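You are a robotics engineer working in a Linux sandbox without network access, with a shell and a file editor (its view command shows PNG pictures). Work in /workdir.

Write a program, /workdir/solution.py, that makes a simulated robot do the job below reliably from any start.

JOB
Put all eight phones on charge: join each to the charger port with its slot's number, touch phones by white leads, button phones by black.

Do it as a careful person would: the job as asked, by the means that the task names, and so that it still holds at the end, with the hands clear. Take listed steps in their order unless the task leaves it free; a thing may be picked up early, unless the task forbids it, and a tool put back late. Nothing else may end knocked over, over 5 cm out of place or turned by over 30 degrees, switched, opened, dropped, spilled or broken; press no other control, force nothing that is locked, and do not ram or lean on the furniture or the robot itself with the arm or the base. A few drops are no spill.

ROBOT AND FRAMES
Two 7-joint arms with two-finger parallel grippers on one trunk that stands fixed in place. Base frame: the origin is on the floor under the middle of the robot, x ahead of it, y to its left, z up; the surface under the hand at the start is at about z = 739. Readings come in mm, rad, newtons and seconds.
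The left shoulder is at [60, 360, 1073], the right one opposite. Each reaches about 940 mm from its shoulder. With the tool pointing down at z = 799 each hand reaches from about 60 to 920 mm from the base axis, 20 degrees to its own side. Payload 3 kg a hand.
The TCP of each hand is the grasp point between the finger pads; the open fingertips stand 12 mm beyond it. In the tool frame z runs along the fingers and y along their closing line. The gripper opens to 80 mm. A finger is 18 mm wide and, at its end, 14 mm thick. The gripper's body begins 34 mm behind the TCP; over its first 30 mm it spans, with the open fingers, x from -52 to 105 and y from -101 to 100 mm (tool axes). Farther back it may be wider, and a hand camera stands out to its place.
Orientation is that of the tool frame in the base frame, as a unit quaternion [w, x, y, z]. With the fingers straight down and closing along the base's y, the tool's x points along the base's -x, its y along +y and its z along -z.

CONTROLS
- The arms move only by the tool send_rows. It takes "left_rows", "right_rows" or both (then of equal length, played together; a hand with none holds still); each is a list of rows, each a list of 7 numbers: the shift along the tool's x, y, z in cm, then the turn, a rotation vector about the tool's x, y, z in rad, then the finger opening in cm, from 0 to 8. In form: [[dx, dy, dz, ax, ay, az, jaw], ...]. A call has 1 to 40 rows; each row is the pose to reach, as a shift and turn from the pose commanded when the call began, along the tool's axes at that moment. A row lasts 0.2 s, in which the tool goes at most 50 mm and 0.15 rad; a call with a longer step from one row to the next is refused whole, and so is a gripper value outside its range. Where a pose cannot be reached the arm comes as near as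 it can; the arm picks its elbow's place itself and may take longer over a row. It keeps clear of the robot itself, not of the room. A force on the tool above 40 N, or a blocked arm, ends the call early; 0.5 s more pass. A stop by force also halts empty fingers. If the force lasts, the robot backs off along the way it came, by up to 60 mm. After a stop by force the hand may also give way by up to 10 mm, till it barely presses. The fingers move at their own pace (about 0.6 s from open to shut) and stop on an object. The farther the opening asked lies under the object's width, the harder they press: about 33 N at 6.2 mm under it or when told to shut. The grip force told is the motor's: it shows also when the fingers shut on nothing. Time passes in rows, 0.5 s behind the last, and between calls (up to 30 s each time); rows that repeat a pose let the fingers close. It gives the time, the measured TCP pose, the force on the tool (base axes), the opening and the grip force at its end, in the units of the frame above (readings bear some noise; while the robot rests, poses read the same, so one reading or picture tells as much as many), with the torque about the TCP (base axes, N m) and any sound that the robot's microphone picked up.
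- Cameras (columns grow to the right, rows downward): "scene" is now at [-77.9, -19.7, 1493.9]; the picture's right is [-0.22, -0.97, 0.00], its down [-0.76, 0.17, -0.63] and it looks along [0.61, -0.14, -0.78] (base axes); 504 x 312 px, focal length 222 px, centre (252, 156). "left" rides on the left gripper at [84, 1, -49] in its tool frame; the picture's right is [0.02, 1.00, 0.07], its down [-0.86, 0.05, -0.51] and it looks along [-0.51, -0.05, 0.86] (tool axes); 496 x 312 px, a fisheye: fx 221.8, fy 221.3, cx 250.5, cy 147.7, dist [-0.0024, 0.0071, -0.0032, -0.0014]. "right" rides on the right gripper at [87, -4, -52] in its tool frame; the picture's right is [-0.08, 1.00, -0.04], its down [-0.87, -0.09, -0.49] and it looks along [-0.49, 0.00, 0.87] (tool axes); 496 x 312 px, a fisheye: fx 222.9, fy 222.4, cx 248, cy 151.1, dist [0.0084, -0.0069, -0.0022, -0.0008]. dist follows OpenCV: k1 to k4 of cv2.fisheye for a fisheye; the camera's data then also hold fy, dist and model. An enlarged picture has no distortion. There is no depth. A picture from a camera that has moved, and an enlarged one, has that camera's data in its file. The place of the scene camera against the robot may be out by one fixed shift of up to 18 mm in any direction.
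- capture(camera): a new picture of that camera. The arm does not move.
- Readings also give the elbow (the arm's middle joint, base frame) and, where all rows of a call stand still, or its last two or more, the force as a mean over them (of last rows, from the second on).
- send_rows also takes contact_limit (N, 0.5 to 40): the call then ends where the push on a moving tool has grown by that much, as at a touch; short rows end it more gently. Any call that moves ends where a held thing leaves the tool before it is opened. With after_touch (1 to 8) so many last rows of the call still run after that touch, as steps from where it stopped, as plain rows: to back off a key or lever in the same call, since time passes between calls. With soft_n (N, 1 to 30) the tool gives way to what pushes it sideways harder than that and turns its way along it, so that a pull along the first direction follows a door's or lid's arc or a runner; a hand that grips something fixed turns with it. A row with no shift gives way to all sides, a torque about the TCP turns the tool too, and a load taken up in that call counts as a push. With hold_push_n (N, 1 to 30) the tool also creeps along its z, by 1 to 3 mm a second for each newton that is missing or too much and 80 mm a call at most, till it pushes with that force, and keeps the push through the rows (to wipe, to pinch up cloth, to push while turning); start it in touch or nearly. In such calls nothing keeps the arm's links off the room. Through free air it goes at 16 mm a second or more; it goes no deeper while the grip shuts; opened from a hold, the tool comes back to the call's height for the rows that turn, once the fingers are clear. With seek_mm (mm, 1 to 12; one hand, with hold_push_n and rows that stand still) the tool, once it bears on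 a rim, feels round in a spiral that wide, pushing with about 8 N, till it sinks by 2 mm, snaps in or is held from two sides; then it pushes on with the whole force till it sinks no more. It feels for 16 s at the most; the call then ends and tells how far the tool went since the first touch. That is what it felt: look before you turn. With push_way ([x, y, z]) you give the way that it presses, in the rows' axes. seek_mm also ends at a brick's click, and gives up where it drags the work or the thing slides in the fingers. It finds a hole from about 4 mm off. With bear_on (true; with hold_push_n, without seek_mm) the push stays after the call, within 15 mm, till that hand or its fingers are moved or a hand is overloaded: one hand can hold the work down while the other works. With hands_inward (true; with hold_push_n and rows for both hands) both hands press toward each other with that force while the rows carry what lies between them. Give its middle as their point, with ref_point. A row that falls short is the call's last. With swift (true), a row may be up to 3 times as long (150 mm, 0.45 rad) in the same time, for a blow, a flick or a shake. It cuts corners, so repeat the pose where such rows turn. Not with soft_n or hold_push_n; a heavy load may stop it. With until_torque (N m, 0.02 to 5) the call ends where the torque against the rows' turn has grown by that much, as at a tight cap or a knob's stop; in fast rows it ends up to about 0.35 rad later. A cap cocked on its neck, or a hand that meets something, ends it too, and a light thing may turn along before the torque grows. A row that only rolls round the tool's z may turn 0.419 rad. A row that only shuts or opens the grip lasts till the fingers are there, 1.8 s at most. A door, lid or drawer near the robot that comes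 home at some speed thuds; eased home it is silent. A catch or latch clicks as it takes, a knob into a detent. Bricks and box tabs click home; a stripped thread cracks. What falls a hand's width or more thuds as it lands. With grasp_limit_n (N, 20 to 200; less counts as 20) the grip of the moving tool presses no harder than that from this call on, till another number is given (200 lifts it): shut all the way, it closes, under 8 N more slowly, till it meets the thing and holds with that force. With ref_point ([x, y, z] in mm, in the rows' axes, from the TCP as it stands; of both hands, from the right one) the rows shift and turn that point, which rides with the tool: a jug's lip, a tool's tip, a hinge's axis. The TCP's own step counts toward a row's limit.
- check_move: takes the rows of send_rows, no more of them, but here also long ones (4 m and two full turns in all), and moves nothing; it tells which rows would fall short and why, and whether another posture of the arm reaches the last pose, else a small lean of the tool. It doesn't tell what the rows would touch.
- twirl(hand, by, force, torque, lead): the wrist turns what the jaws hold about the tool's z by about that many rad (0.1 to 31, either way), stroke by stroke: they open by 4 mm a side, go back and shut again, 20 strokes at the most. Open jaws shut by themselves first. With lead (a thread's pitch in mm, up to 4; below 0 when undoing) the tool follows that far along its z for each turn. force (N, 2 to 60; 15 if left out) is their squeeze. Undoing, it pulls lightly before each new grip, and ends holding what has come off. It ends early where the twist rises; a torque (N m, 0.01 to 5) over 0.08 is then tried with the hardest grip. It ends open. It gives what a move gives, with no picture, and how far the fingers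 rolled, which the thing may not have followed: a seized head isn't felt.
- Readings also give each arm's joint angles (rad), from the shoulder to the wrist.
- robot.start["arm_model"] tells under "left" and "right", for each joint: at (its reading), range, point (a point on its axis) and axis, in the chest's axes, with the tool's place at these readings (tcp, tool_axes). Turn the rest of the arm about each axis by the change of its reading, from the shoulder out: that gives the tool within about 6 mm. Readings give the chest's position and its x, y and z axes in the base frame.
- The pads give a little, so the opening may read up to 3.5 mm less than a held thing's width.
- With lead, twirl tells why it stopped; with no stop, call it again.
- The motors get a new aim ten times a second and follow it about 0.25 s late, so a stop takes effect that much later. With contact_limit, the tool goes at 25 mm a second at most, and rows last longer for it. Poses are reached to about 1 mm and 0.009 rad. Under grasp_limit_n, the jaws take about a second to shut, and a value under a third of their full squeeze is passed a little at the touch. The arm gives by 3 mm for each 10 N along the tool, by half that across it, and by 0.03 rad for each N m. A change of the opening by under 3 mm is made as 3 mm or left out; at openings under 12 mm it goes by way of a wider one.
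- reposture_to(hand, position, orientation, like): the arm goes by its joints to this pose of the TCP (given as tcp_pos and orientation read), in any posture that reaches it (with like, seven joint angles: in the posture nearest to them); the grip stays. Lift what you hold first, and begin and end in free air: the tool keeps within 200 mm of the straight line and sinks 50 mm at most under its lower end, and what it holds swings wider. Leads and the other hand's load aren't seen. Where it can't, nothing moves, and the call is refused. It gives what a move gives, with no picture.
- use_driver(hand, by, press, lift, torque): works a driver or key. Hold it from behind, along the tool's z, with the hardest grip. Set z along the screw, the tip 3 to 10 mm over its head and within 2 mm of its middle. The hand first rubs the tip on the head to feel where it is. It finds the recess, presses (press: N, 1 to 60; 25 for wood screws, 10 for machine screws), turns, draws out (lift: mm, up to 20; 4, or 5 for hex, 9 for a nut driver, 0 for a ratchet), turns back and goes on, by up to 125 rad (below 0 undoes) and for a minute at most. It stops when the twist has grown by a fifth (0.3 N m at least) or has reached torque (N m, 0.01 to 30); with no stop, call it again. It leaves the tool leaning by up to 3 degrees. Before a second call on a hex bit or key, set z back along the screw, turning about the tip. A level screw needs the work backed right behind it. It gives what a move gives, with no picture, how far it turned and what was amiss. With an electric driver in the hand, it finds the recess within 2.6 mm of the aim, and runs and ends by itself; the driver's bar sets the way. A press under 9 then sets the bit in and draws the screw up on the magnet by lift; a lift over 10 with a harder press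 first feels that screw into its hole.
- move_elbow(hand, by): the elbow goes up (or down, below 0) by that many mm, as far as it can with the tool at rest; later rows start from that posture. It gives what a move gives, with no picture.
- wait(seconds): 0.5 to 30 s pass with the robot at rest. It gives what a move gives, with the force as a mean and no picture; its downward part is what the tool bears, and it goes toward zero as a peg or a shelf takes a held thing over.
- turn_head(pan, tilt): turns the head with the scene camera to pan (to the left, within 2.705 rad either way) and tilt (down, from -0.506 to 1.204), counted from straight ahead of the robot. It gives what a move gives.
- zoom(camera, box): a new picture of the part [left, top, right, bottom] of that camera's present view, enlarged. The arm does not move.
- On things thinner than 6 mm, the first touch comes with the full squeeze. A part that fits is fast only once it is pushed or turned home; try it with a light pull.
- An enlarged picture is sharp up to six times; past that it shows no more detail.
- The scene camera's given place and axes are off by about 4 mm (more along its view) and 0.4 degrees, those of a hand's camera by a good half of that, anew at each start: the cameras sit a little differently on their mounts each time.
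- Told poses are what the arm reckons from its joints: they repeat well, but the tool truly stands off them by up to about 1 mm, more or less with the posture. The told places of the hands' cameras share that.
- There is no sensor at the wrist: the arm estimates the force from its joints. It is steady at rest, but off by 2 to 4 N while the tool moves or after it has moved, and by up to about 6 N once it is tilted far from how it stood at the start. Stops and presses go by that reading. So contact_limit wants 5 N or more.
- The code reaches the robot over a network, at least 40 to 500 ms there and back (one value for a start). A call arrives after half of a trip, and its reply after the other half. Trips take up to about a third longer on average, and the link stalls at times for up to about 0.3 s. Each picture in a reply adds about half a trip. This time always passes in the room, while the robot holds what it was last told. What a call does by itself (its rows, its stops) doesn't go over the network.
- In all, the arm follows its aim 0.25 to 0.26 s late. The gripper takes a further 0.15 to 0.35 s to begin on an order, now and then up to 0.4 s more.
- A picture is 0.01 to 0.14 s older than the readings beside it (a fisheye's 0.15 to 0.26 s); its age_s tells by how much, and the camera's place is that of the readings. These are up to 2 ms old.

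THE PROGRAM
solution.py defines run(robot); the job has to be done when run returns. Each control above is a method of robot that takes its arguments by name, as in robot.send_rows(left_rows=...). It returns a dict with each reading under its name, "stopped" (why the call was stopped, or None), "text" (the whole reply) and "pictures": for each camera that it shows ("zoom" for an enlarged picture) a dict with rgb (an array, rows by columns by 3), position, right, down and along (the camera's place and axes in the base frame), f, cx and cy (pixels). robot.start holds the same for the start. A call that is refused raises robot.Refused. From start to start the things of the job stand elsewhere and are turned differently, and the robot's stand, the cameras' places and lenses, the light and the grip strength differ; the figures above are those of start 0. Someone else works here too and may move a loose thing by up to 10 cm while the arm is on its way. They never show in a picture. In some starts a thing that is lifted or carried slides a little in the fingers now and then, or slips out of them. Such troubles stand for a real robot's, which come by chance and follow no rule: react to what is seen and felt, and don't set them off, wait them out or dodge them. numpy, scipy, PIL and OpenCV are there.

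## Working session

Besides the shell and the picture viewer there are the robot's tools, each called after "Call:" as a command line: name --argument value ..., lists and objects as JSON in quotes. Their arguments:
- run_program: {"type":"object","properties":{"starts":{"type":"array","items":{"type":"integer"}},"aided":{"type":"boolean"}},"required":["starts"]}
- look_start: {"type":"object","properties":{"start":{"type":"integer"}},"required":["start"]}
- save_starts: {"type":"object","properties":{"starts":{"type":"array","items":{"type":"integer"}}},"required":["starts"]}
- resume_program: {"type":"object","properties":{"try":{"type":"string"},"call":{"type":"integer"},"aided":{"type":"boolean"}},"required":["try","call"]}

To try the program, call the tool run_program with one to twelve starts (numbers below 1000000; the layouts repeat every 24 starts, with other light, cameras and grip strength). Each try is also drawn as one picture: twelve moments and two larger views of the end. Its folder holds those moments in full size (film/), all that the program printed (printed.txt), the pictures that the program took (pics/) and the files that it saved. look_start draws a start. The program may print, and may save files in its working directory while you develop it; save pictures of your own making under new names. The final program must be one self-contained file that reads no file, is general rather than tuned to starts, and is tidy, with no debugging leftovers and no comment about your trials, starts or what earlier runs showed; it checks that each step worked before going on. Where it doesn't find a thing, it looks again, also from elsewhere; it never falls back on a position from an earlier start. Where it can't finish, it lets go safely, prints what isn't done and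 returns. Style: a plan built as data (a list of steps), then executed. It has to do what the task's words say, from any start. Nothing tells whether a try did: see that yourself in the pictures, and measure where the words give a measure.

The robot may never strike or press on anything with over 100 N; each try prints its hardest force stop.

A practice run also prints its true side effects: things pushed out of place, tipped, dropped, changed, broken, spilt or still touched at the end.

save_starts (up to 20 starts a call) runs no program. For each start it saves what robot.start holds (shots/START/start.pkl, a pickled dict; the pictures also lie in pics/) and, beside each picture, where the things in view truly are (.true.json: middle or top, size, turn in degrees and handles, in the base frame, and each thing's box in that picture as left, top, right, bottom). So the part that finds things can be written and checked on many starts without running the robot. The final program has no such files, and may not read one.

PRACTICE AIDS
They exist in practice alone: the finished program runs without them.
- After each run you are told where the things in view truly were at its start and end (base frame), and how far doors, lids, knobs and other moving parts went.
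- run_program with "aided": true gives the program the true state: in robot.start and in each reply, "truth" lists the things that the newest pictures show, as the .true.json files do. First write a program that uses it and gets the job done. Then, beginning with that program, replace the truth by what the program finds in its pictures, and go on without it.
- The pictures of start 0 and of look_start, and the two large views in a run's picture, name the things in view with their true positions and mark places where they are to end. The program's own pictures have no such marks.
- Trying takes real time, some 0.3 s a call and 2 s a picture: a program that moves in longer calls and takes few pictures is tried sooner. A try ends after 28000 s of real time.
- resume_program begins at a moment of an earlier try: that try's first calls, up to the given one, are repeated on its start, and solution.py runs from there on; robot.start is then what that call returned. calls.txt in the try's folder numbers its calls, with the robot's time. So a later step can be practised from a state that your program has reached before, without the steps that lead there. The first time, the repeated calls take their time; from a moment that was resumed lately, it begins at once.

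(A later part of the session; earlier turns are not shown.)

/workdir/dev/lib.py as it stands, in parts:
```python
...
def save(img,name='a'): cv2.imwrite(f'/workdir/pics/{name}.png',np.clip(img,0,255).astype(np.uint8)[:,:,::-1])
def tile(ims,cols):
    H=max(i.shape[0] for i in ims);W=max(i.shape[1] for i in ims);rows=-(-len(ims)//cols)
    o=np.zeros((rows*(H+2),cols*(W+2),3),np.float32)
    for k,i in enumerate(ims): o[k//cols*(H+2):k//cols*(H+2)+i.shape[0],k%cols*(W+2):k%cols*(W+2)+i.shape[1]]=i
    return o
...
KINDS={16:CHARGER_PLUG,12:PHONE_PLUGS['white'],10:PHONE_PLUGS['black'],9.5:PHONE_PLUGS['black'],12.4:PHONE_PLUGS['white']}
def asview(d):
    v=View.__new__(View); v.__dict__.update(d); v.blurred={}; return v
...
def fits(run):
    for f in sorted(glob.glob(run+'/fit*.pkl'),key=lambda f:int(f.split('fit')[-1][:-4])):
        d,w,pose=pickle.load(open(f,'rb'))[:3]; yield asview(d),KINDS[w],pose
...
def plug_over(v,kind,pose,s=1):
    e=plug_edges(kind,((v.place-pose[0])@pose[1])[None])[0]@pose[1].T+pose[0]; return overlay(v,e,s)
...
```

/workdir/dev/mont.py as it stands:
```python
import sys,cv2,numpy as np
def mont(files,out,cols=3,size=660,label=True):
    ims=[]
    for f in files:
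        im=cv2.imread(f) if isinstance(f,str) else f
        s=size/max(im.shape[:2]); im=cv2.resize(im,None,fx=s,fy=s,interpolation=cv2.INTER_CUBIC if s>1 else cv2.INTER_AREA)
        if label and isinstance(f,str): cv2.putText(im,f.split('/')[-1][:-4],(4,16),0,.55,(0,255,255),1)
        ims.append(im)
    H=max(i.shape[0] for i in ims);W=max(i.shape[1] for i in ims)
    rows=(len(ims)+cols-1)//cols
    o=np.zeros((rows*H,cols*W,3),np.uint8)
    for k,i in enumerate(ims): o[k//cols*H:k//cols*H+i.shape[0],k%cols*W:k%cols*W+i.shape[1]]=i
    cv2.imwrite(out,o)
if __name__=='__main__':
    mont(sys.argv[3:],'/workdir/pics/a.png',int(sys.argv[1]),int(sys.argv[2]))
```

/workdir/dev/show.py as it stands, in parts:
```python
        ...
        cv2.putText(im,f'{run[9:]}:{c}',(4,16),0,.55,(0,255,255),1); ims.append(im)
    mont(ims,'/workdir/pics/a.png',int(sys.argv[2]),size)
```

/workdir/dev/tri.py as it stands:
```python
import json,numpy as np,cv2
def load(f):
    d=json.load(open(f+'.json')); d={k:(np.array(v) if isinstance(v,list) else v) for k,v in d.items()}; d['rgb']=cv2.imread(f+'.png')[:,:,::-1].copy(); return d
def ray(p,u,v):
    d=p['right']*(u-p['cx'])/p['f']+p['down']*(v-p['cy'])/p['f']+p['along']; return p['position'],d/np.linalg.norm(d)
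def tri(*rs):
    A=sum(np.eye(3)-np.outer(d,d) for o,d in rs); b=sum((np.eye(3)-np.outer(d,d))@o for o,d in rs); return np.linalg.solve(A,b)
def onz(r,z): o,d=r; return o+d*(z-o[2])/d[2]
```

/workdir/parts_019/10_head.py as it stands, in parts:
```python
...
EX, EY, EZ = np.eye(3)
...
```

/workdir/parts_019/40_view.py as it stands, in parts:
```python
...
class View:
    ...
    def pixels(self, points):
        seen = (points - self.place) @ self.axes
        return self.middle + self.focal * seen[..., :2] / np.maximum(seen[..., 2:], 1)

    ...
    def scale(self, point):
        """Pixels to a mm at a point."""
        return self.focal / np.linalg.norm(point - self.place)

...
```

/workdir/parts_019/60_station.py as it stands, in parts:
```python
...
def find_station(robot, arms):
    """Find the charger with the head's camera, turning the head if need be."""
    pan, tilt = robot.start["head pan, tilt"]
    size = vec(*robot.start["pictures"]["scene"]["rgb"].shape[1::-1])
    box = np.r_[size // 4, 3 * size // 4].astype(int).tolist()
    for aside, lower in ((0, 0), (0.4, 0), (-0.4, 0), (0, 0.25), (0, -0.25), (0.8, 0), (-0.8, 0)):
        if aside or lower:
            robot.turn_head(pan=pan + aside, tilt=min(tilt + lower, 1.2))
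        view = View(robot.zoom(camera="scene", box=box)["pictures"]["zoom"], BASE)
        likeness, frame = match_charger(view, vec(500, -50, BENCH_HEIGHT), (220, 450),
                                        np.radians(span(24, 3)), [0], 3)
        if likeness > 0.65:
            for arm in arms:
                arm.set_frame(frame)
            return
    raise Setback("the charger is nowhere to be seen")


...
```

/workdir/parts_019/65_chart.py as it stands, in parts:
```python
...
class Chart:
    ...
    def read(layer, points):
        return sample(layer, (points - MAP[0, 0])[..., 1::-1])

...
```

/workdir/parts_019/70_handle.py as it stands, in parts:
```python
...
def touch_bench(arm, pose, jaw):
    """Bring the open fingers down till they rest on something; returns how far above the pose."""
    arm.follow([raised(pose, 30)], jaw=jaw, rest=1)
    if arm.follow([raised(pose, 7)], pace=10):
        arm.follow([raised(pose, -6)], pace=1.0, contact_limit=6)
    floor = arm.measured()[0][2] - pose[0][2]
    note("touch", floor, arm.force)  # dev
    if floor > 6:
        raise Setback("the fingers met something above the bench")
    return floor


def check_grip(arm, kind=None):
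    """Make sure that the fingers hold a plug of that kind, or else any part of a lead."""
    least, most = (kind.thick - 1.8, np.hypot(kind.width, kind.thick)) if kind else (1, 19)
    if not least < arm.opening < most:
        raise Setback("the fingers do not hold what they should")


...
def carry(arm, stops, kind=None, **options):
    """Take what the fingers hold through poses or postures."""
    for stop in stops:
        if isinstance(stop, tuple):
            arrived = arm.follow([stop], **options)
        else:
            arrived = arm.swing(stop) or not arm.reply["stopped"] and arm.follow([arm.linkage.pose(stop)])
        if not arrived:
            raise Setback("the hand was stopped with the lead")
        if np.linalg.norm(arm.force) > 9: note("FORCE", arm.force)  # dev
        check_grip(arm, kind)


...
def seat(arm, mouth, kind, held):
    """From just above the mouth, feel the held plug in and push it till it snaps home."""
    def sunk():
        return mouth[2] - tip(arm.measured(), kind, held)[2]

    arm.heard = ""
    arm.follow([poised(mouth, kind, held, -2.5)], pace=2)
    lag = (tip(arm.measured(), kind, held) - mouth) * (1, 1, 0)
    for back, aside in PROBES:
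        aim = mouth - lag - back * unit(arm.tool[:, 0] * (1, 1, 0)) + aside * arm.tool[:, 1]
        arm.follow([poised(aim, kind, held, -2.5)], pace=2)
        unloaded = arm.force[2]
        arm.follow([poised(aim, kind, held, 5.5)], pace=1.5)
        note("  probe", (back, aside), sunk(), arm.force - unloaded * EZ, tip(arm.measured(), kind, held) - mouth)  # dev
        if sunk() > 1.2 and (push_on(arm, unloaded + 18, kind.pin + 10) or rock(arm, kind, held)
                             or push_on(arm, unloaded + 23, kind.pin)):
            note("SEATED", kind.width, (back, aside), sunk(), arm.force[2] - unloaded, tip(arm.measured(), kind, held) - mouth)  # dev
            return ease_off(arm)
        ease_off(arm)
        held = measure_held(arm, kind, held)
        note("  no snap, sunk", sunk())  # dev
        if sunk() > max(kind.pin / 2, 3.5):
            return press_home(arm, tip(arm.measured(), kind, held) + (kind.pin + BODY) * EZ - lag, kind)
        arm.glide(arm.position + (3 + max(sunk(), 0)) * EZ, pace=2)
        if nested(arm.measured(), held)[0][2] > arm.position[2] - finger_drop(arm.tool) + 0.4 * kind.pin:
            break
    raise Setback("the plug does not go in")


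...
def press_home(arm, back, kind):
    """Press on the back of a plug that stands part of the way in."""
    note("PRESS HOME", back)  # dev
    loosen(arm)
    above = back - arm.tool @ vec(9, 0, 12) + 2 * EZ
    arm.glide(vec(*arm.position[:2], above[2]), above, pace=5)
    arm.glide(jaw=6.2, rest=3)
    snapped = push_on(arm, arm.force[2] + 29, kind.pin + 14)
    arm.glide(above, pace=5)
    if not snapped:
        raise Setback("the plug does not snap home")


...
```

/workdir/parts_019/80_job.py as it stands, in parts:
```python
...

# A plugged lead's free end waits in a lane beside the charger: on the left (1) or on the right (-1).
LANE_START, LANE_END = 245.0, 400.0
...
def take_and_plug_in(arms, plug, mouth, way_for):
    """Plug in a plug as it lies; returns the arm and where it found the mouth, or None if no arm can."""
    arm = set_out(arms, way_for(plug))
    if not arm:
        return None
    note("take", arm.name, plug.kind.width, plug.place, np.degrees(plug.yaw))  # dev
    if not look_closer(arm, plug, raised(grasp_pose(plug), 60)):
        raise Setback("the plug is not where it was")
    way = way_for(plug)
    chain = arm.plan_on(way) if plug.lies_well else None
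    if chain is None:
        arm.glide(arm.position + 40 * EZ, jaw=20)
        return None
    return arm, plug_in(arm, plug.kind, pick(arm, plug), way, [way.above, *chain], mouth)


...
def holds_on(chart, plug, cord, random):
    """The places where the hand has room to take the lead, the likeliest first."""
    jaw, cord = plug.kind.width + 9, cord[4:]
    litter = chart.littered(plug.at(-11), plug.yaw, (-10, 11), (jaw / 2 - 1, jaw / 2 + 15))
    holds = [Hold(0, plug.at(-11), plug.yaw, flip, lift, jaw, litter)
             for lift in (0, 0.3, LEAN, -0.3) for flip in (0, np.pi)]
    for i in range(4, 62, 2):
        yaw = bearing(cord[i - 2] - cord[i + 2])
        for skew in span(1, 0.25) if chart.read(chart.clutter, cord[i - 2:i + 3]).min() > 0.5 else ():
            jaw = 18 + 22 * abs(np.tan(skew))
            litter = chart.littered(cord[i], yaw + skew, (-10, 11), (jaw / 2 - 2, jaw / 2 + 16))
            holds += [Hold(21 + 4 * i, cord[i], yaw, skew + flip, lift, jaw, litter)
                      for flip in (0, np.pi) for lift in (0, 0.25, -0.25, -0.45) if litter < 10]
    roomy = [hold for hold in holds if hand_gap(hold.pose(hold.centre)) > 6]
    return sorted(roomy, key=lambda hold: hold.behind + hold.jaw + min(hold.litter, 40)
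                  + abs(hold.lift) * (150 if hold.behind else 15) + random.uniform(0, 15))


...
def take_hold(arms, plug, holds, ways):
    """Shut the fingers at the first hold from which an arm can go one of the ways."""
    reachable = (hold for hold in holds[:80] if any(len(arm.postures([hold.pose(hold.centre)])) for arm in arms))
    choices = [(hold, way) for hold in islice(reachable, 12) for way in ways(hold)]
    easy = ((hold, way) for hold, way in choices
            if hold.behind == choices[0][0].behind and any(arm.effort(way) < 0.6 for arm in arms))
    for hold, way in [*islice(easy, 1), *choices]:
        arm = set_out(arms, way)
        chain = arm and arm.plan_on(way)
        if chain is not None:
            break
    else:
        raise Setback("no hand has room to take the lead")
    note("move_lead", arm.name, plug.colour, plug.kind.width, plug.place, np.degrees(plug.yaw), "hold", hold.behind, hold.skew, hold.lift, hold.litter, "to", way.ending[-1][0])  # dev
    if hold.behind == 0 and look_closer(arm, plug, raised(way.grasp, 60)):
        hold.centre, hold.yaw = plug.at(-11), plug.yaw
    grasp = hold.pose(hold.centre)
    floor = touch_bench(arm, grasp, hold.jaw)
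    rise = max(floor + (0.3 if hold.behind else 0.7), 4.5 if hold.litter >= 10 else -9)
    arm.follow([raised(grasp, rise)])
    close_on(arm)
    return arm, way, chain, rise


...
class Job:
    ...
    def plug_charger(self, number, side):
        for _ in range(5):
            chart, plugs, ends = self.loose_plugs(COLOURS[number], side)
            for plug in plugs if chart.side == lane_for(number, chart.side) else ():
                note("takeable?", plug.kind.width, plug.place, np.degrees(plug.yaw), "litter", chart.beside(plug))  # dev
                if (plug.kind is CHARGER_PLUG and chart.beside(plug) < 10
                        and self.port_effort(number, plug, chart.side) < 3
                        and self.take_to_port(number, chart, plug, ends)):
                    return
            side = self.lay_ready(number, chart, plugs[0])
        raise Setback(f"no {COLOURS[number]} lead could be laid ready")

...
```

```bash
cd /workdir && cat > dev/sum.py <<'E'
"""sum.py RUN [starts]: one compact line of events for each try"""
import sys,glob,re
CODES={"free end":"END","met something above the b":"MET","do not hold":"HOLD","not where":"GONE","was stopped":"STOP","not go in":"NOGO","not snap":"NOSNAP","has room":"ROOM","laid ready":"READY","to be seen":"NONE"}
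for f in sorted(glob.glob(f'/workdir/runs/{sys.argv[1]}_start*/log.txt'),key=lambda f:int(re.findall(r'start(\d+)',f)[0])):
    s=re.findall(r'start(\d+)',f)[0]
    if sys.argv[2:] and s not in sys.argv[2:]: continue
    out=[];probes=0;cur=None;seen={}
    for l in open(f):
        m=re.match(r'\[(\d+) (\d+)s\] +(.*)',l)
        if not m: continue
        c,t,x=m.groups(); w=x.split()
        if x.startswith('STEP connect'):
            if w[2]!=cur: out.append(f'#{w[2]}@{c}'); seen={}
            cur=w[2]
        elif w[0]=='rock':
            if out[-1]!='r': out.append('r')
        elif w[0]=='probe': probes+=1
        elif w[0]=='SEATED': out.append(('C' if w[1]=='16' else 'P')+(str(probes) if probes>1 else '')); probes=0
        elif w[0]=='move_lead': out.append('m' if w[3]=='16' else 's')
        elif w[0]=='SETBACK': out.append(f'!{c}:'+next((v for k,v in CODES.items() if k in x),' '.join(w[1:]).replace('the ','')[:20])); probes=0
        elif w[0] in('UNPLUG','PRESS','REFUSED','CANNOT','STOPPED','SHORT','FORCE','PULLED','MOVED','EMPTY','HEARD'):
            if w[0] in seen: out[seen[w[0]]]=out[seen[w[0]]].rstrip('+')+'+'
            else: seen[w[0]]=len(out); out.append(f'{w[0]}@{c}')
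    print(s,f'({t}s):',re.sub(r'\b([ms]) (?=[ms]\b)',r'\1',' '.join(out)))
E
cat > dev/lg.py <<'E'
"""lg.py RUN START FROM TO [regex]: the log, compact"""
import sys,re
run,s,a,b=sys.argv[1:5]; pat=sys.argv[5] if sys.argv[5:] else '^(?!fit|partners|plans)'
for l in open(f'/workdir/runs/{run}_start{s}/log.txt'):
    m=re.match(r'\[(\d+) (\d+)s\] +(.*)',l)
    if m and int(a)<=int(m.group(1))<=int(b) and re.search(pat,m.group(3)):
        x=re.sub(r'(-?\d{2,})\.\d*',lambda k:str(round(float(k.group(0)))),m.group(3)); x=re.sub(r'([1-9]\.\d)\d',r'\1',x)
        print(m.group(1),re.sub(r' +',' ',x).replace('[ ','[').replace(' ]',']')[:200])
E
python - <<'E'
import glob,re
for f in sorted(glob.glob('/workdir/runs/019_start*/log.txt'),key=lambda f:int(re.findall(r'start(\d+)',f)[0])):
    s=re.findall(r'start(\d+)',f)[0]; last='';tch='';prev=None
    for l in open(f):
        if 'move_lead' in l or '] take ' in l: last=l
        if ' touch ' in l: tch=l.split()[3]
        if 'fingers met something' in l:
            x=re.sub(r'(-?\d{2,})\.\d*',lambda k:str(round(float(k.group(0)))),last.split(' to ')[0].strip()); x=re.sub(r' +',' ',re.sub(r' \d+s\]| move_lead| 4\.5 ?| 3\.5 ?','',x))
            p=re.findall(r'\[ ?(-?[\d.]+) (-?[\d.]+)',x)[-1]; p=tuple(round(float(v)/15) for v in p)
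            if p!=prev: print(s,x,'floor',tch)
            prev=p
E
```

```text
0 [485 left black 16 [-44 182 ] -52 hold 0 3.14 0 30 floor 8.62
0 [1399 left white 16 [ 57 297 ] -96 hold 0 3.14 0 239 floor 7.52
1 [1345 take right 12 [-119 263 ] 104 floor 7.71
1 [1538 take left 12 [-63 315 ] 124 floor 7.07
1 [1600 take left 12 [-31 340 ] 108 floor 7.77
1 [1717 left white 12 [-48 210 ] -120 hold 0 3.14 -0.30 177 floor 8.65
2 [254 right black 16 [-114 -139 ] 110 hold 0 0 0 218 floor 9.11
2 [273 right black 16 [-112 -140 ] 110 hold 0 3.14 0 161 floor 7.71
2 [495 right black 9.50 [-115 240 ] 124 hold 0 3.14 0 88 floor 8.71
2 [583 right black 9.50 [-107 242 ] 114 hold 0 3.14 0 91 floor 8.61
2 [1289 right black 16 [-143 199 ] -92 hold 0 0 0 68 floor 8.31
4 [159 right black 9.50 [ -87 -340 ] -8.00 hold 0 0 0 177 floor 9.23
4 [177 right black 9.50 [ -87 -337 ] -6.00 hold 0 0 0 203 floor 9.23
4 [541 right black 9.50 [-92 245 ] 96 hold 0 3.14 0.30 182 floor 9.41
5 [580 right black 16 [-120 210 ] -90 hold 0 0 0 175 floor 10.73
5 [747 left black 9.50 [-87 253 ] 92 hold 0 0 0 152 floor 9.53
5 [1299 left white 16 [218 121 ] -110 hold 133 -1.00 -0.25 1 floor 15.87
7 [192 left black 16 [-83 -65 ] 82 hold 0 3.14 0 0 floor 6.24
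7 [216 left black 16 [-82 -65 ] 82 hold 0 0 0.30 0 floor 13.62
10 [612 right white 16 [ 62 -237 ] 90 hold 0 3.14 0 212 floor 7.98
10 [762 left white 16 [231 104 ] -118 hold 149 -1.00 -0.25 1 floor 16.28
11 [203 right black 16 [ -96 -161 ] 64 hold 0 3.14 0 187 floor 9.52
11 [312 right black 16 [ -87 -147 ] 108 hold 0 3.14 0 141 floor 8.42
11 [514 right black 16 [ -80 -154 ] 106 hold 0 0 0 123 floor 8.62
11 [1268 left white 16 [221 238 ] -120 hold 37 -0.75 -0.25 0 floor 19.63
12 [477 right white 12 [ -56 -230 ] -102 hold 0 0 0 94 floor 10.31
12 [699 right white 12 [-35 305 ] 120 hold 0 3.14 0 0 floor 10.41
12 [720 left white 12 [-41 342 ] 118 hold 0 0 0 179 floor 15.34
12 [930 right white 12 [ -56 -229 ] -102 hold 0 0 0 33 floor 10.01
13 [1507 take left 16 [207 198 ] -66 floor 9.21
```

```bash
cd /workdir && cat > dev/ch.py <<'E'
"""ch.py RUN COLS SCALE start:call ...: the latest charts up to these calls"""
import sys,glob,cv2,numpy as np
run,cols,sc=sys.argv[1],int(sys.argv[2]),float(sys.argv[3]); ims=[]
for a in sys.argv[4:]:
    s,cs=a.split(':')
    for c in cs.split(','):
        f=[f for f in sorted(glob.glob(f'/workdir/runs/{run}_start{s}/chart*.png')) if int(f[-8:-4])<=int(c)][-1]
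        im=cv2.imread(f); left=(im[:,:100]>0).mean()>(im[:,-100:]>0).mean()
        im=im[10:540,50:600] if left else im[10:540,440:990]
        im=cv2.resize((255*(im/255.)**0.7).astype(np.uint8),None,fx=sc,fy=sc,interpolation=cv2.INTER_AREA); cv2.putText(im,f'{s}:{int(f[-8:-4])}',(4,14),0,.5,(0,255,255),1); ims.append(im)
H,W=ims[0].shape[:2]; o=np.zeros((-(-len(ims)//cols)*(H+2),cols*(W+2),3),np.uint8)
for k,i in enumerate(ims): o[k//cols*(H+2):k//cols*(H+2)+H,k%cols*(W+2):k%cols*(W+2)+W]=i
cv2.imwrite('/workdir/pics/a.png',o)
E
python dev/ch.py 019 4 0.66 0:40,98 1:165,215,245,275,300 4:40,95,125,159 6:365,418 10:236,290,320; python dev/lg.py 019 0 34 113;  python dev/lg.py 019 4 34 167 'takeable|move_l|lies|closed|far'
```

```text
34 calibrated right 58 0.09 3 [-2.2 -1.5 0.55 0.36 -0.22 0.08 -1.8 1.5 -0.51 -0.56 0.11 -0.22 -0.11 0.11] [457 -217 740] -0.11
34 calibrated right 59 0.09 0 [0.01 -0.03 0.03 0.1 -0.27 0.04 -1.8 1.5 -0.45 -0.65 0.1 -0.24 -0.13 0.09] [457 -217 740] -0.11
34 STEP connect 8 -1
40 plugs [(16, -51, -212, 116, 0.97), (9.5, -14, -196, 114, 0.97), (16, -135, -155, 102, 0.97), (9.5, -94, -147, 102, 0.96), (9.5, 0, -228, -66, 0.81), (9.5, -42, 1, -90, 0.78), (16, -114, 105, 126, 0.77
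40 takeable? 16 [-51 -212 4.5] 116 litter 0
40 far end [-75 -400 0.]
43 take right 16 [-51 -212 4.5] 116
48 lies black 16 0.53 [-51 -213 4.7] [116 -3.1 -7.4]
51 touch -0.18 [-0.97 0.6 1.6]
53 closed 16 15 32
73 mouth right 68 [-1.6 0.58 0.26] 0.65 [2.1 1.2 -1.0 2.7 2.6 0.5 -0.92]
77 probe (0, 0) 3.9 [-3.2 0.75 7.7] [-0.25 -0.55 -3.9]
78 push [-0.87 -0.27 2.9] 51 [-2.4 2.1 11] 15
79 push [-0.44 -0.52 3.1] 49 [-1.6 1.8 10] 15
80 push [-0.47 -0.32 3.4] 46 [1.9 1.9 12] 15
80 SEATED 16 (0, 0) 9.5 12 [0.01 -0.43 -9.5]
91 plugs [(9.5, -94, -147, 102, 0.93), (16, -135, -155, 102, 0.92), (9.5, -43, -265, 14, 0.8), (16, -156, 102, 158, 0.77), (16, -71, 103, 24, 0.76)]
97 plugs [(9.5, -94, -148, 102, 0.93), (16, -135, -156, 102, 0.9), (9.5, -43, -265, 14, 0.81)]
107 plugs [(16, -104, 91, -66, 0.98), (9.5, -78, 186, -86, 0.98), (9.5, -66, 110, -64, 0.97), (16, -121, 182, -86, 0.92), (9.5, -40, 4, -90, 0.8), (16, -43, -23, 84, 0.76)]
113 plugs [(16, -104, 91, -66, 0.98), (9.5, -78, 186, -86, 0.97), (9.5, -66, 109, -64, 0.95), (16, -121, 182, -86, 0.92), (9.5, -98, 11, 96, 0.8), (9.5, 152, 319, -92, 0.76)]
113 SETBACK the lead's free end could not be taken
113 STEP connect 8 -1
40 takeable? 16 [-92 -165 4.5] 66 litter 0
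40 far end [-60 -400 0.]
48 lies black 16 0.48 [-92 -167 5.2] [65 -3.2 -3.6]
53 closed 16 15 32
91 takeable? 9.5 [-7.9 -270 4.5] -74 litter 0 off [52 130 4.5]
94 move_lead right black 9.5 [-7.9 -270 4.5] -74 hold 0 3.1 0 0 to [-101 -360 12]
99 lies black 9.5 0.37 [-6.7 -271 6.6] [-73 -3.1 -64]
104 closed None 8.9 32
118 takeable? 9.5 [-98 -243 4.5] 70 litter 0 off [3.4 117 -7.5]
125 lies black 9.5 0.30 [-98 -248 6.8] [71 -13 81]
129 move_lead right black 9.5 [-98 -248 6.8] 71 hold 0 0 -0.30 0 to [-116 -361 14]
134 lies black 9.5 0.28 [-98 -249 4.7] [71 -13 81]
139 closed None 8.6 32
157 takeable? 9.5 [-87 -340 4.5] -8.0 litter 208 off [29 21 -9.6]
159 move_lead right black 9.5 [-87 -340 4.5] -8.0 hold 0 0 0 177 to [-43 -359 12]
164 lies black 9.5 0.44 [-87 -340 2.4] [-8.5 14 -80]
```

View /workdir/pics/a.png

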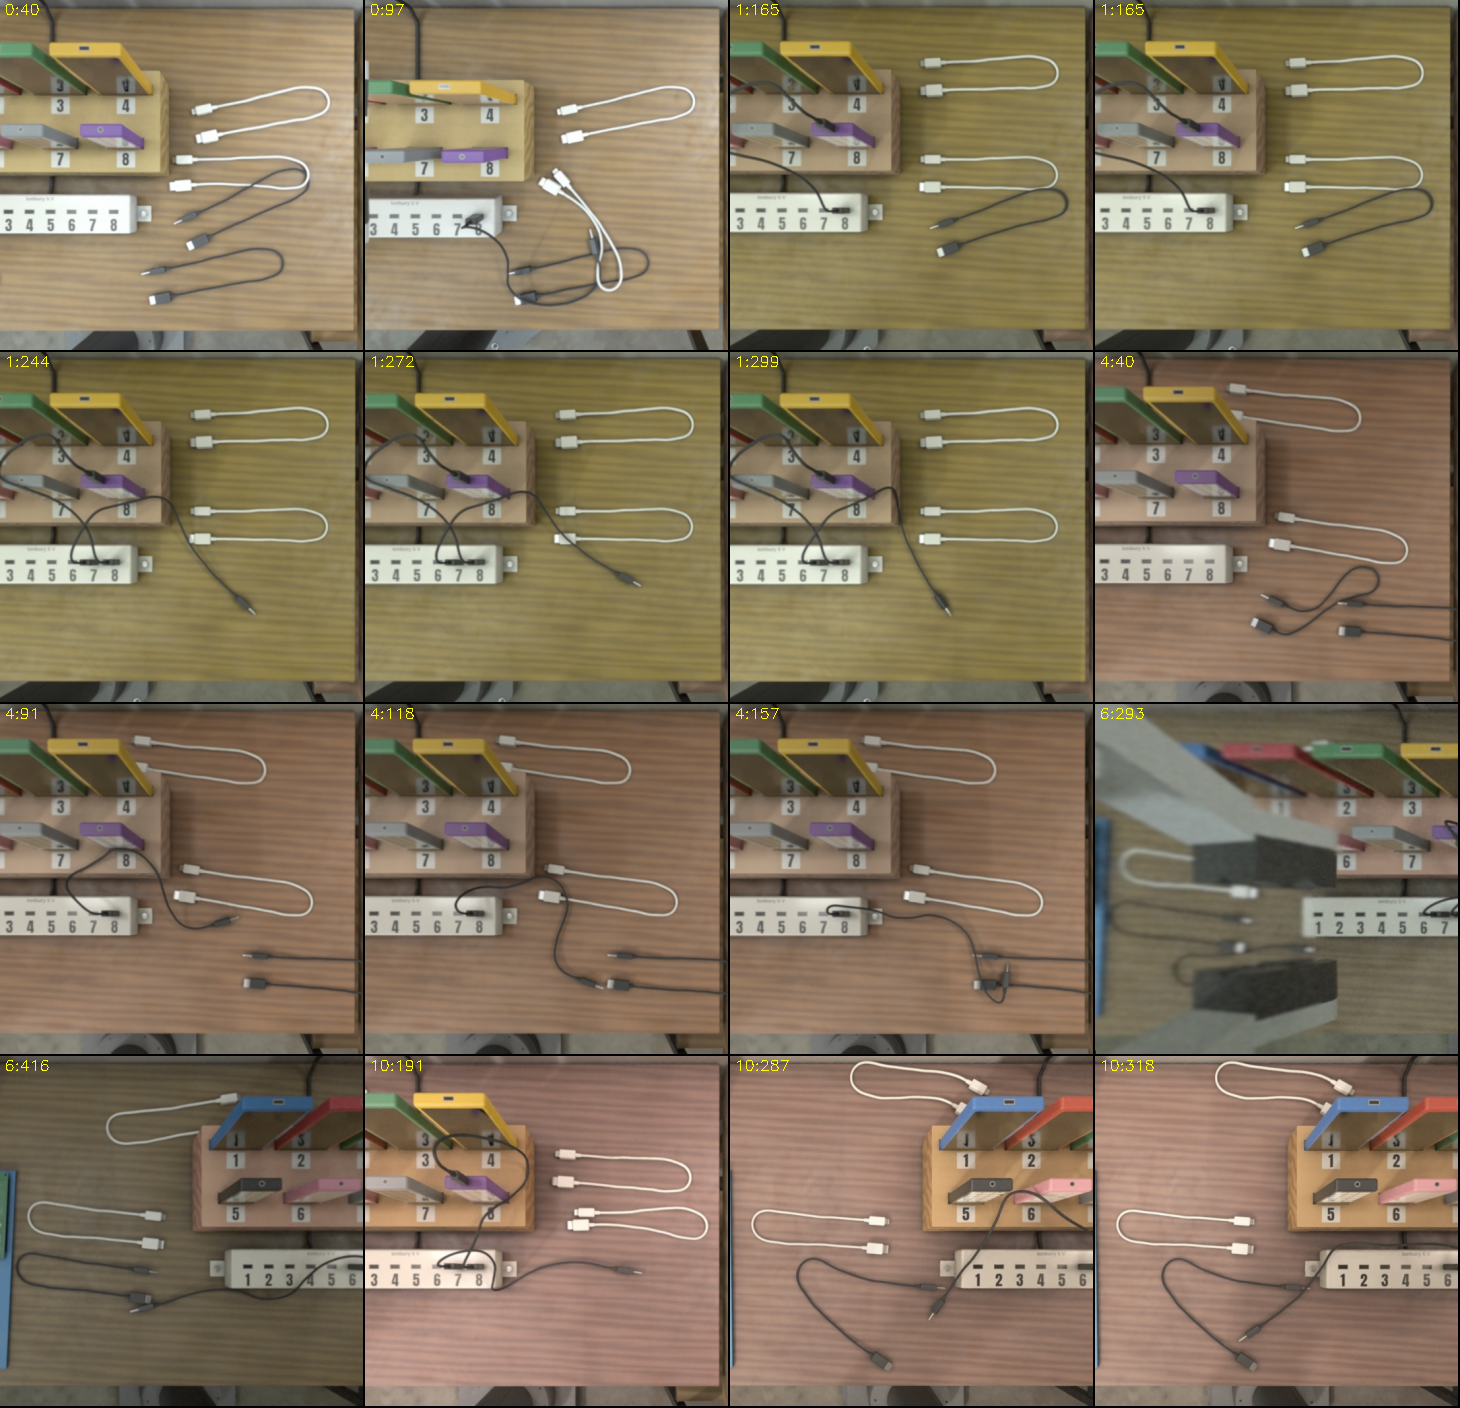

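```bash
cd /workdir && python dev/lg.py 019 1 210 460 'takeable|lies|SETB|probe|push|PRESS|STOP|HEARD|no snap|closed 9' | cut -c1-110; echo; python dev/lg.py 019 10 280 325 '^(?!fit|plans|touch)' | cut -c1-170; echo; python dev/lg.py 019 8 215 490 'lies'
```

```text
217 takeable? 9.5 [-39 -254 4.5] -110 litter 0 off [36 136 4.5]
225 lies black 9.5 0.39 [-39 -255 5.1] [-110 -0.08 87]
244 takeable? 9.5 [-69 -298 4.5] -132 litter 0 off [2.6 6.5 -7.5]
252 lies black 9.5 0.38 [-70 -299 4.3] [-133 0.61 87]
272 takeable? 9.5 [-29 -327 4.5] -118 litter 0 off [0.13 2.4 -7.5]
280 lies black 9.5 0.39 [-30 -328 3.6] [-119 2.6 87]
299 takeable? 9.5 [-69 -247 4.5] -144 litter 0 off [47 83 -7.5]
308 lies black 9.5 0.36 [-70 -249 4.7] [-145 1.0 -39]
321 SETBACK the lead's free end could not be taken
328 takeable? 9.5 [-63 -283 4.5] -124 litter 0 off [-5.6 -3.5 -7.5]
337 lies black 9.5 0.46 [-63 -284 5.3] [-125 3.1 49]
345 lies black 9.5 0.37 [-65 -287 5.4] [-126 -3.2 -50]
364 takeable? 9.5 [-118 -281 4.5] -128 litter 1 off [-3.7 -1.0 -7.5]
371 lies black 9.5 0.47 [-117 -282 3.1] [-128 2.0 31]
376 closed 9.5 12 39
392 probe (0, 0) 0.96 [-1.6 -3.6 13] [0.36 -0.85 -0.96]
394 no snap, sunk 0.93
397 probe (1.3, 0) 0.87 [-0.55 -2.5 12] [1.5 -0.58 -0.87]
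399 no snap, sunk 0.89
402 probe (-1.3, 0) 0.69 [-1.0 -2.0 12] [-1.2 -0.11 -0.69]
404 no snap, sunk 1.0
407 probe (2.6, 0) 1.2 [-2.5 -3.1 12] [2.9 0. -1.2]
408 push [-0.16 0.76 6.6] 159 [-2.2 -3.7 17] 12
409 push [-0.36 0.67 9.0] 159 [-0.65 -2.6 26] 12
416 no snap, sunk 0.29
419 probe (-2.6, 0) 5.3 [-0.07 -1.2 0.4] [-2.8 -0.07 -5.3]
420 push [-0.1 0.5 0.65] 152 [0.04 -1.1 -2.] 12
421 push [-0.3 0.51 0.65] 149 [0.08 -0.31 -2.3] 12
422 push [-0.41 0.42 0.15] 146 [-1.0 -0.34 -2.1] 12
423 push [-0.8 0.54 2.3] 146 [-1.8 -1.3 4.2] 12
424 push [-0.9 0.54 4.7] 146 [-2.3 -2.7 13] 12
425 push [-0.6 0.53 7.2] 146 [-2.8 -2.4 19] 12
431 push [-0.8 0.64 9.5] 146 [-3.1 -3.0 28] 12
433 no snap, sunk 15
433 PRESS HOME [89 -44 151]
437 push [-0.33 0.44 -0.51] 165 [0.45 -0.93 -0.7] 6.5
438 push [-0.14 0.33 0.09] 163 [0.12 -1.5 -0.2] 6.5
439 push [-0.34 0.24 -0.71] 160 [0.21 -1.6 -0.2] 6.5
440 push [-0.34 0.24 -0.01] 158 [-0.03 -0.6 0.1] 6.5
441 push [-0.25 0.13 -0.61] 155 [-0.53 -0.47 -0.1] 6.5
442 push [-0.44 0.24 -0.21] 153 [-0.16 -0.99 0.] 6.5
443 push [-0.45 0.14 -0.91] 150 [-0.07 -1.2 0.] 6.5
444 push [-0.24 0.23 -0.21] 148 [-0.44 -0.68 0.1] 6.5
445 push [-0.54 0.35 -0.31] 145 [0.23 -1.3 -0.8] 6.5
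446 push [-0.54 0.25 -0.31] 143 [0.43 -1.2 -1.] 6.5
447 push [-0.73 0.46 1.6] 142 [0.23 -1.3 5.] 6.5
451 SETBACK the plug does not snap home
452 STOPPED reposture_to stopped (right hand): the force on the tool passed its limit at 63 N (the readings ar
452 HEARD reposture_to pop
452 SETBACK the right arm met something on its way
453 HEARD reposture_to thud
460 takeable? 16 [-53 213 4.5] -102 litter 0

287 plugs [(16, -148, 234, -124, 0.97), (9.5, -70, 161, 146, 0.94), (9.5, -32, 158, -94, 0.92)]
287 partners [-148 234] [0.73, 0.98]
287 takeable? 9.5 [-70 161 4.5] 146 litter 0 off [20 -109 4.5]
292 move_lead right black 9.5 [-70 161 4.5] 146 hold 0 3.1 0 0 to [-101 235 12]
297 lies black 9.5 0.29 [-72 162 6.5] [146 0. 0.]
302 closed None 8.8 41
318 plugs [(16, -149, 233, -124, 0.97), (9.5, -105, 240, 124, 0.95), (9.5, -32, 155, -94, 0.87)]
318 partners [-149 233] [0.74, 0.95]
324 plugs [(16, -150, 234, -126, 0.97), (9.5, -106, 240, 126, 0.95), (9.5, -32, 157, -94, 0.86)]
324 partners [-150 234] [0.63, 0.87]

234 lies black 9.5 0.40 [-56 -260 7.1] [-137 0.62 -66]
262 lies black 9.5 0.47 [-50 -243 5.3] [-146 -0.53 19]
291 lies black 9.5 0.42 [-45 -262 5.8] [-146 1.1 25]
320 lies black 9.5 0.40 [-50 -211 6.3] [-164 -1.6 -81]
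349 lies black 9.5 0.40 [-60 -286 4.3] [-127 0.02 -75]
376 lies black 9.5 0.42 [-98 -250 3.8] [-142 -0.42 -87]
402 lies black 9.5 0.46 [-4.4 -328 6.3] [-108 0.84 20]
428 lies black 9.5 0.37 [-49 -231 6.1] [-153 3.6 -82]
455 lies black 9.5 0.45 [-16 -313 3.1] [-100 1.7 -83]
```

```bash
cd /workdir && cat > dev/ins.py <<'E'
"""ins.py RUN [all]: the insertions that were not smooth"""
import glob,re,sys,numpy as np
nums=lambda x:[float(v) for v in re.findall(r'-?\d+\.?\d*(?:e-?\d+)?',x)]
tot={}
for f in sorted(glob.glob(f'/workdir/runs/{sys.argv[1]}_start*/log.txt'),key=lambda f:int(re.findall(r'start(\d+)',f)[0])):
    s=re.findall(r'start(\d+)',f)[0]; cur=None; fits=[]
    for l in open(f):
        m=re.match(r'\[(\d+) (\d+)s\] +(.*)',l)
        if not m: continue
        c,t,x=m.groups(); w=x.split()
        if x.startswith('STEP connect'): n=w[2]
        if w[0]=='lies': lies=nums(x)
        if w[0]=='closed' and w[1]!='None': cl=nums(x)
        if w[0]=='fit': fits.append(nums(x))
        if w[0]=='mouth':
            v=nums(x); cur=dict(c=c,arm=w[1][0],m=v[1:5],probes=0,rock=0,held=fits[-1],free=fits[-2],lies=lies,cl=cl,short=0)
        if not cur: continue
        if w[0]=='probe': cur['probes']+=1; cur['p']=nums(x)[:2]
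        if w[0]=='rock': cur['rock']+=1
        if w[0]=='SHORT': cur['short']+=1
        if w[0] in('SEATED','PRESS','PUT'):
            k=cur['cl'][0]; T=tot.setdefault(k,[0,0,0]); T[0]+=1; T[1]+=w[0]=='SEATED'; T[2]+=w[0]=='SEATED' and cur['probes']==1
            if w[0]!='SEATED' or cur['probes']>3 or sys.argv[2:]:
                L=cur['lies']; print(f"{s}:{cur['c']} #{n} {k:g} {cur['arm']} {w[0]} pr{cur['probes']}{cur.get('p')} rk{cur['rock']} sh{cur['short']} lies {L[1]:.2f} z{L[4]:.0f} p{L[6]:.0f} r{L[7]:.0f} jaw{cur['cl'][1]} held {cur['held'][2]:.2f} dx{cur['held'][3]:.1f} free dz{cur['free'][5]:.1f} dp{cur['free'][7]:.0f} mouth {np.round(cur['m'],1).tolist()}")
            cur=None
print(tot)
E
python dev/ins.py 019
```

```text
1:389 #7 9.5 r PRESS pr5[-2.6, 0.0] rk10 sh0 lies 0.47 z3 p2 r31 jaw12.2 held 0.48 dx-0.9 free dz0.1 dp-7 mouth [-0.3, 0.1, 0.4, 0.3]
1:1476 #2 16 r SEATED pr7[0.0, -1.2] rk7 sh0 lies 0.56 z5 p8 r1 jaw15.3 held 0.39 dx-1.2 free dz-4.5 dp-16 mouth [-1.8, 0.0, 1.0, 0.4]
2:77 #8 16 r PUT pr9[-3.8, 0.0] rk0 sh20 lies 0.43 z5 p-4 r-6 jaw15.2 held 0.50 dx0.1 free dz-0.9 dp-2 mouth [2.3, -0.5, -1.9, 0.6]
2:208 #8 16 r PUT pr2[1.3, 0.0] rk9 sh0 lies 0.48 z4 p-1 r-6 jaw14.9 held 0.42 dx1.1 free dz-0.8 dp-7 mouth [-2.3, 1.2, -1.3, 0.5]
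2:1748 #4 16 r SEATED pr4[2.6, 0.0] rk0 sh0 lies 0.64 z3 p2 r-12 jaw15.5 held 0.39 dx-0.1 free dz1.8 dp-2 mouth [-1.6, 0.1, -1.5, 0.5]
2:2054 #3 12.5 l PUT pr9[-3.8, 0.0] rk0 sh0 lies 0.54 z7 p12 r20 jaw13.2 held 0.37 dx2.5 free dz0.2 dp-1 mouth [2.3, 1.3, -1.2, 0.4]
2:2563 #2 12.5 l SEATED pr8[3.8, 0.0] rk0 sh0 lies 0.58 z1 p-2 r21 jaw11.6 held 0.33 dx-0.1 free dz3.5 dp-3 mouth [-2.0, 0.2, 0.6, 0.5]
4:341 #7 9.5 r PRESS pr3[-1.3, 0.0] rk15 sh0 lies 0.44 z5 p5 r-4 jaw8.9 held 0.37 dx0.3 free dz-1.3 dp-9 mouth [-0.3, 0.5, 0.9, 0.6]
4:737 #5 9.5 l PRESS pr3[-1.3, 0.0] rk15 sh0 lies 0.51 z4 p3 r-1 jaw8.9 held 0.49 dx0.2 free dz-2.8 dp-9 mouth [-4.3, -1.1, 1.5, 0.5]
4:961 #4 12.5 r SEATED pr8[3.8, 0.0] rk0 sh0 lies 0.58 z4 p1 r-14 jaw11.9 held 0.23 dx1.2 free dz1.7 dp-10 mouth [-1.2, 1.6, 0.9, 0.4]
4:1304 #2 12.5 l PRESS pr4[2.6, 0.0] rk5 sh0 lies 0.60 z6 p-0 r-1 jaw11.6 held 0.37 dx1.4 free dz-2.9 dp-9 mouth [2.6, 1.5, -2.2, 0.3]
4:1521 #1 12.5 l SEATED pr5[-2.6, 0.0] rk0 sh0 lies 0.62 z8 p-1 r-3 jaw11.6 held 0.41 dx0.8 free dz-4.7 dp-5 mouth [0.4, 0.6, -0.9, 0.4]
5:76 #8 16 r SEATED pr4[2.6, 0.0] rk4 sh0 lies 0.47 z6 p-3 r-7 jaw15.0 held 0.54 dx0.0 free dz-1.2 dp-0 mouth [0.2, -0.2, 0.5, 0.5]
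5:797 #4 16 r SEATED pr5[-2.6, 0.0] rk0 sh0 lies 0.65 z5 p-2 r-0 jaw15.0 held 0.40 dx0.6 free dz0.5 dp-6 mouth [1.0, -0.1, 0.7, 0.5]
5:891 #4 12.5 l PRESS pr8[3.8, 0.0] rk5 sh0 lies 0.69 z5 p-1 r1 jaw11.5 held 0.35 dx0.5 free dz-2.4 dp-6 mouth [2.7, -2.4, -1.5, 0.3]
6:125 #8 9.5 r PRESS pr3[-1.3, 0.0] rk15 sh0 lies 0.38 z6 p11 r-89 jaw8.7 held 0.45 dx0.8 free dz-1.9 dp-12 mouth [-1.3, 0.5, 1.2, 0.5]
6:318 #7 9.5 r PRESS pr4[2.6, 0.0] rk2 sh0 lies 0.44 z4 p12 r4 jaw8.7 held 0.44 dx-0.6 free dz-3.3 dp-11 mouth [-1.0, 0.7, 1.1, 0.5]
6:674 #5 9.5 l PRESS pr1[0.0, 0.0] rk3 sh0 lies 0.40 z5 p-0 r-87 jaw8.7 held 0.47 dx0.1 free dz3.2 dp6 mouth [0.3, -0.3, 0.2, 0.6]
7:797 #5 16 r SEATED pr6[0.0, 1.2] rk5 sh0 lies 0.51 z6 p-2 r8 jaw16.7 held 0.51 dx-0.3 free dz0.9 dp0 mouth [0.5, -0.6, 0.8, 0.6]
7:1688 #2 12.5 l SEATED pr4[2.6, 0.0] rk0 sh0 lies 0.64 z5 p-1 r0 jaw11.8 held 0.45 dx-0.3 free dz-1.3 dp-8 mouth [-0.5, -1.0, 2.4, 0.4]
7:1797 #1 12.5 l SEATED pr8[3.8, 0.0] rk5 sh0 lies 0.59 z1 p-1 r-19 jaw11.8 held 0.36 dx0.2 free dz2.5 dp-7 mouth [-0.7, -0.8, 2.3, 0.4]
8:1454 #2 12.5 l SEATED pr5[-2.6, 0.0] rk0 sh0 lies 0.67 z4 p-2 r-0 jaw11.5 held 0.43 dx-1.1 free dz3.5 dp5 mouth [2.6, 0.6, -2.2, 0.4]
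8:1605 #1 12.5 l PUT pr9[-3.8, 0.0] rk10 sh0 lies 0.63 z4 p-0 r0 jaw11.5 held 0.47 dx-0.3 free dz2.2 dp4 mouth [4.2, 1.3, -3.2, 0.3]
8:1734 #1 12.5 l PRESS pr1[0.0, 0.0] rk5 sh0 lies 0.56 z10 p1 r-5 jaw13.7 held 0.29 dx-0.2 free dz-2.7 dp7 mouth [2.7, 2.6, 3.8, 0.1]
8:1897 #1 12.5 l PRESS pr1[0.0, 0.0] rk5 sh0 lies 0.69 z5 p-1 r1 jaw11.5 held 0.49 dx0.2 free dz-2.2 dp-10 mouth [-0.9, -1.9, 3.0, 0.1]
11:78 #8 16 r PUT pr1[0.0, 0.0] rk2 sh0 lies 0.51 z3 p-3 r2 jaw14.7 held 0.41 dx-0.2 free dz1.2 dp6 mouth [0.2, 1.2, 0.6, 0.7]
11:131 #8 16 r PUT pr9[-3.8, 0.0] rk0 sh0 lies 0.51 z5 p-3 r4 jaw15.4 held 0.57 dx-0.8 free dz-0.5 dp-1 mouth [0.6, 1.2, 0.6, 0.4]
11:1223 #3 12.5 l SEATED pr4[2.6, 0.0] rk5 sh0 lies 0.61 z3 p-1 r-1 jaw11.5 held 0.34 dx-1.1 free dz3.1 dp-5 mouth [-2.2, -0.6, 1.6, 0.4]
11:1413 #2 12.5 l SEATED pr6[0.0, 1.2] rk0 sh0 lies 0.62 z4 p-4 r-1 jaw11.5 held 0.48 dx0.1 free dz0.6 dp-2 mouth [4.6, -1.3, -0.5, 0.3]
12:841 #2 12.5 l SEATED pr9[-3.8, 0.0] rk0 sh0 lies 0.56 z10 p-0 r6 jaw12.1 held 0.49 dx-0.9 free dz-0.1 dp-4 mouth [2.0, 2.2, -1.2, 0.5]
13:151 #8 9.5 r SEATED pr4[2.6, 0.0] rk12 sh0 lies 0.44 z6 p11 r-88 jaw8.6 held 0.41 dx1.0 free dz-5.4 dp-10 mouth [-0.7, 0.4, 1.8, 0.5]
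13:942 #3 12.5 l PUT pr9[-3.8, 0.0] rk0 sh0 lies 0.66 z1 p7 r-16 jaw11.5 held 0.34 dx0.8 free dz-1.0 dp-13 mouth [2.1, -0.9, -0.7, 0.4]
13:1031 #3 12.5 l PUT pr9[-3.8, 0.0] rk20 sh0 lies 0.35 z6 p5 r-3 jaw11.5 held 0.32 dx4.3 free dz-0.2 dp5 mouth [0.8, -0.5, 0.3, 0.4]
{16.0: [82, 78, 69], 9.5: [29, 23, 16], 12.5: [33, 25, 10]}
```

```bash
cd /workdir && cat >> dev/lib.py <<'E'
import re
def pk(run,name,call):
    n=max(k for k in (int(re.findall(name+r'(\d+)',f)[0]) for f in glob.glob(f'/workdir/runs/{run}/{name}*.pkl')) if k<=call)
    return n,[asview(t) if isinstance(t,dict) else t for t in pickle.load(open(f'/workdir/runs/{run}/{name}{n}.pkl','rb'))]
def crop(im,v,point,r,size=240,s=1,g=0.7):
    c=(v.pixels(point)+.5)*s-.5; k=size/(2*r*v.scale(point)*s)
    return 255*(cv2.warpAffine(im,np.array([[k,0,size/2-k*c[0]],[0,k,size/2-k*c[1]]]),(size,size),flags=cv2.INTER_LINEAR)/255.)**g
def label(im,t):
    im=np.ascontiguousarray(im.clip(0,255).astype(np.uint8)); cv2.putText(im,t,(3,13),0,.45,(255,255,0),1); return im
E
python - <<'E'
exec(open('dev/lib.py').read())
ims=[]
for s,c in ((4,341),(4,737),(6,125),(6,318),(13,151)):
    r=f'019_start{s}'; n,(v,w,found,pose,lim)=pk(r,'fit',c); n2,(*vs,w,f2,_,_)=pk(r,'fit',n-1); k=KINDS[w]
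    for u in vs: ims.append(label(crop(plug_over(u,k,f2),u,f2[0]-6*f2[1][:,0],28),f'{s}:{n2}'))
    ims.append(crop(plug_over(v,k,found),v,found[0]-4*found[1][:,0],24))
    n3,(*ms,mouth,w)=pk(r,'mouth',c)
    for u in ms[1:]: ims.append(crop(u.picture['rgb'],u,mouth+5*EZ,22))
    n4,(v,w,found,pose,lim)=pk(r,'fit',c+25); ims.append(label(crop(v.picture['rgb'],v,found[0]-4*found[1][:,0],24),str(n4)))
save(tile(ims,6))
E
```

```text
(no output)
```

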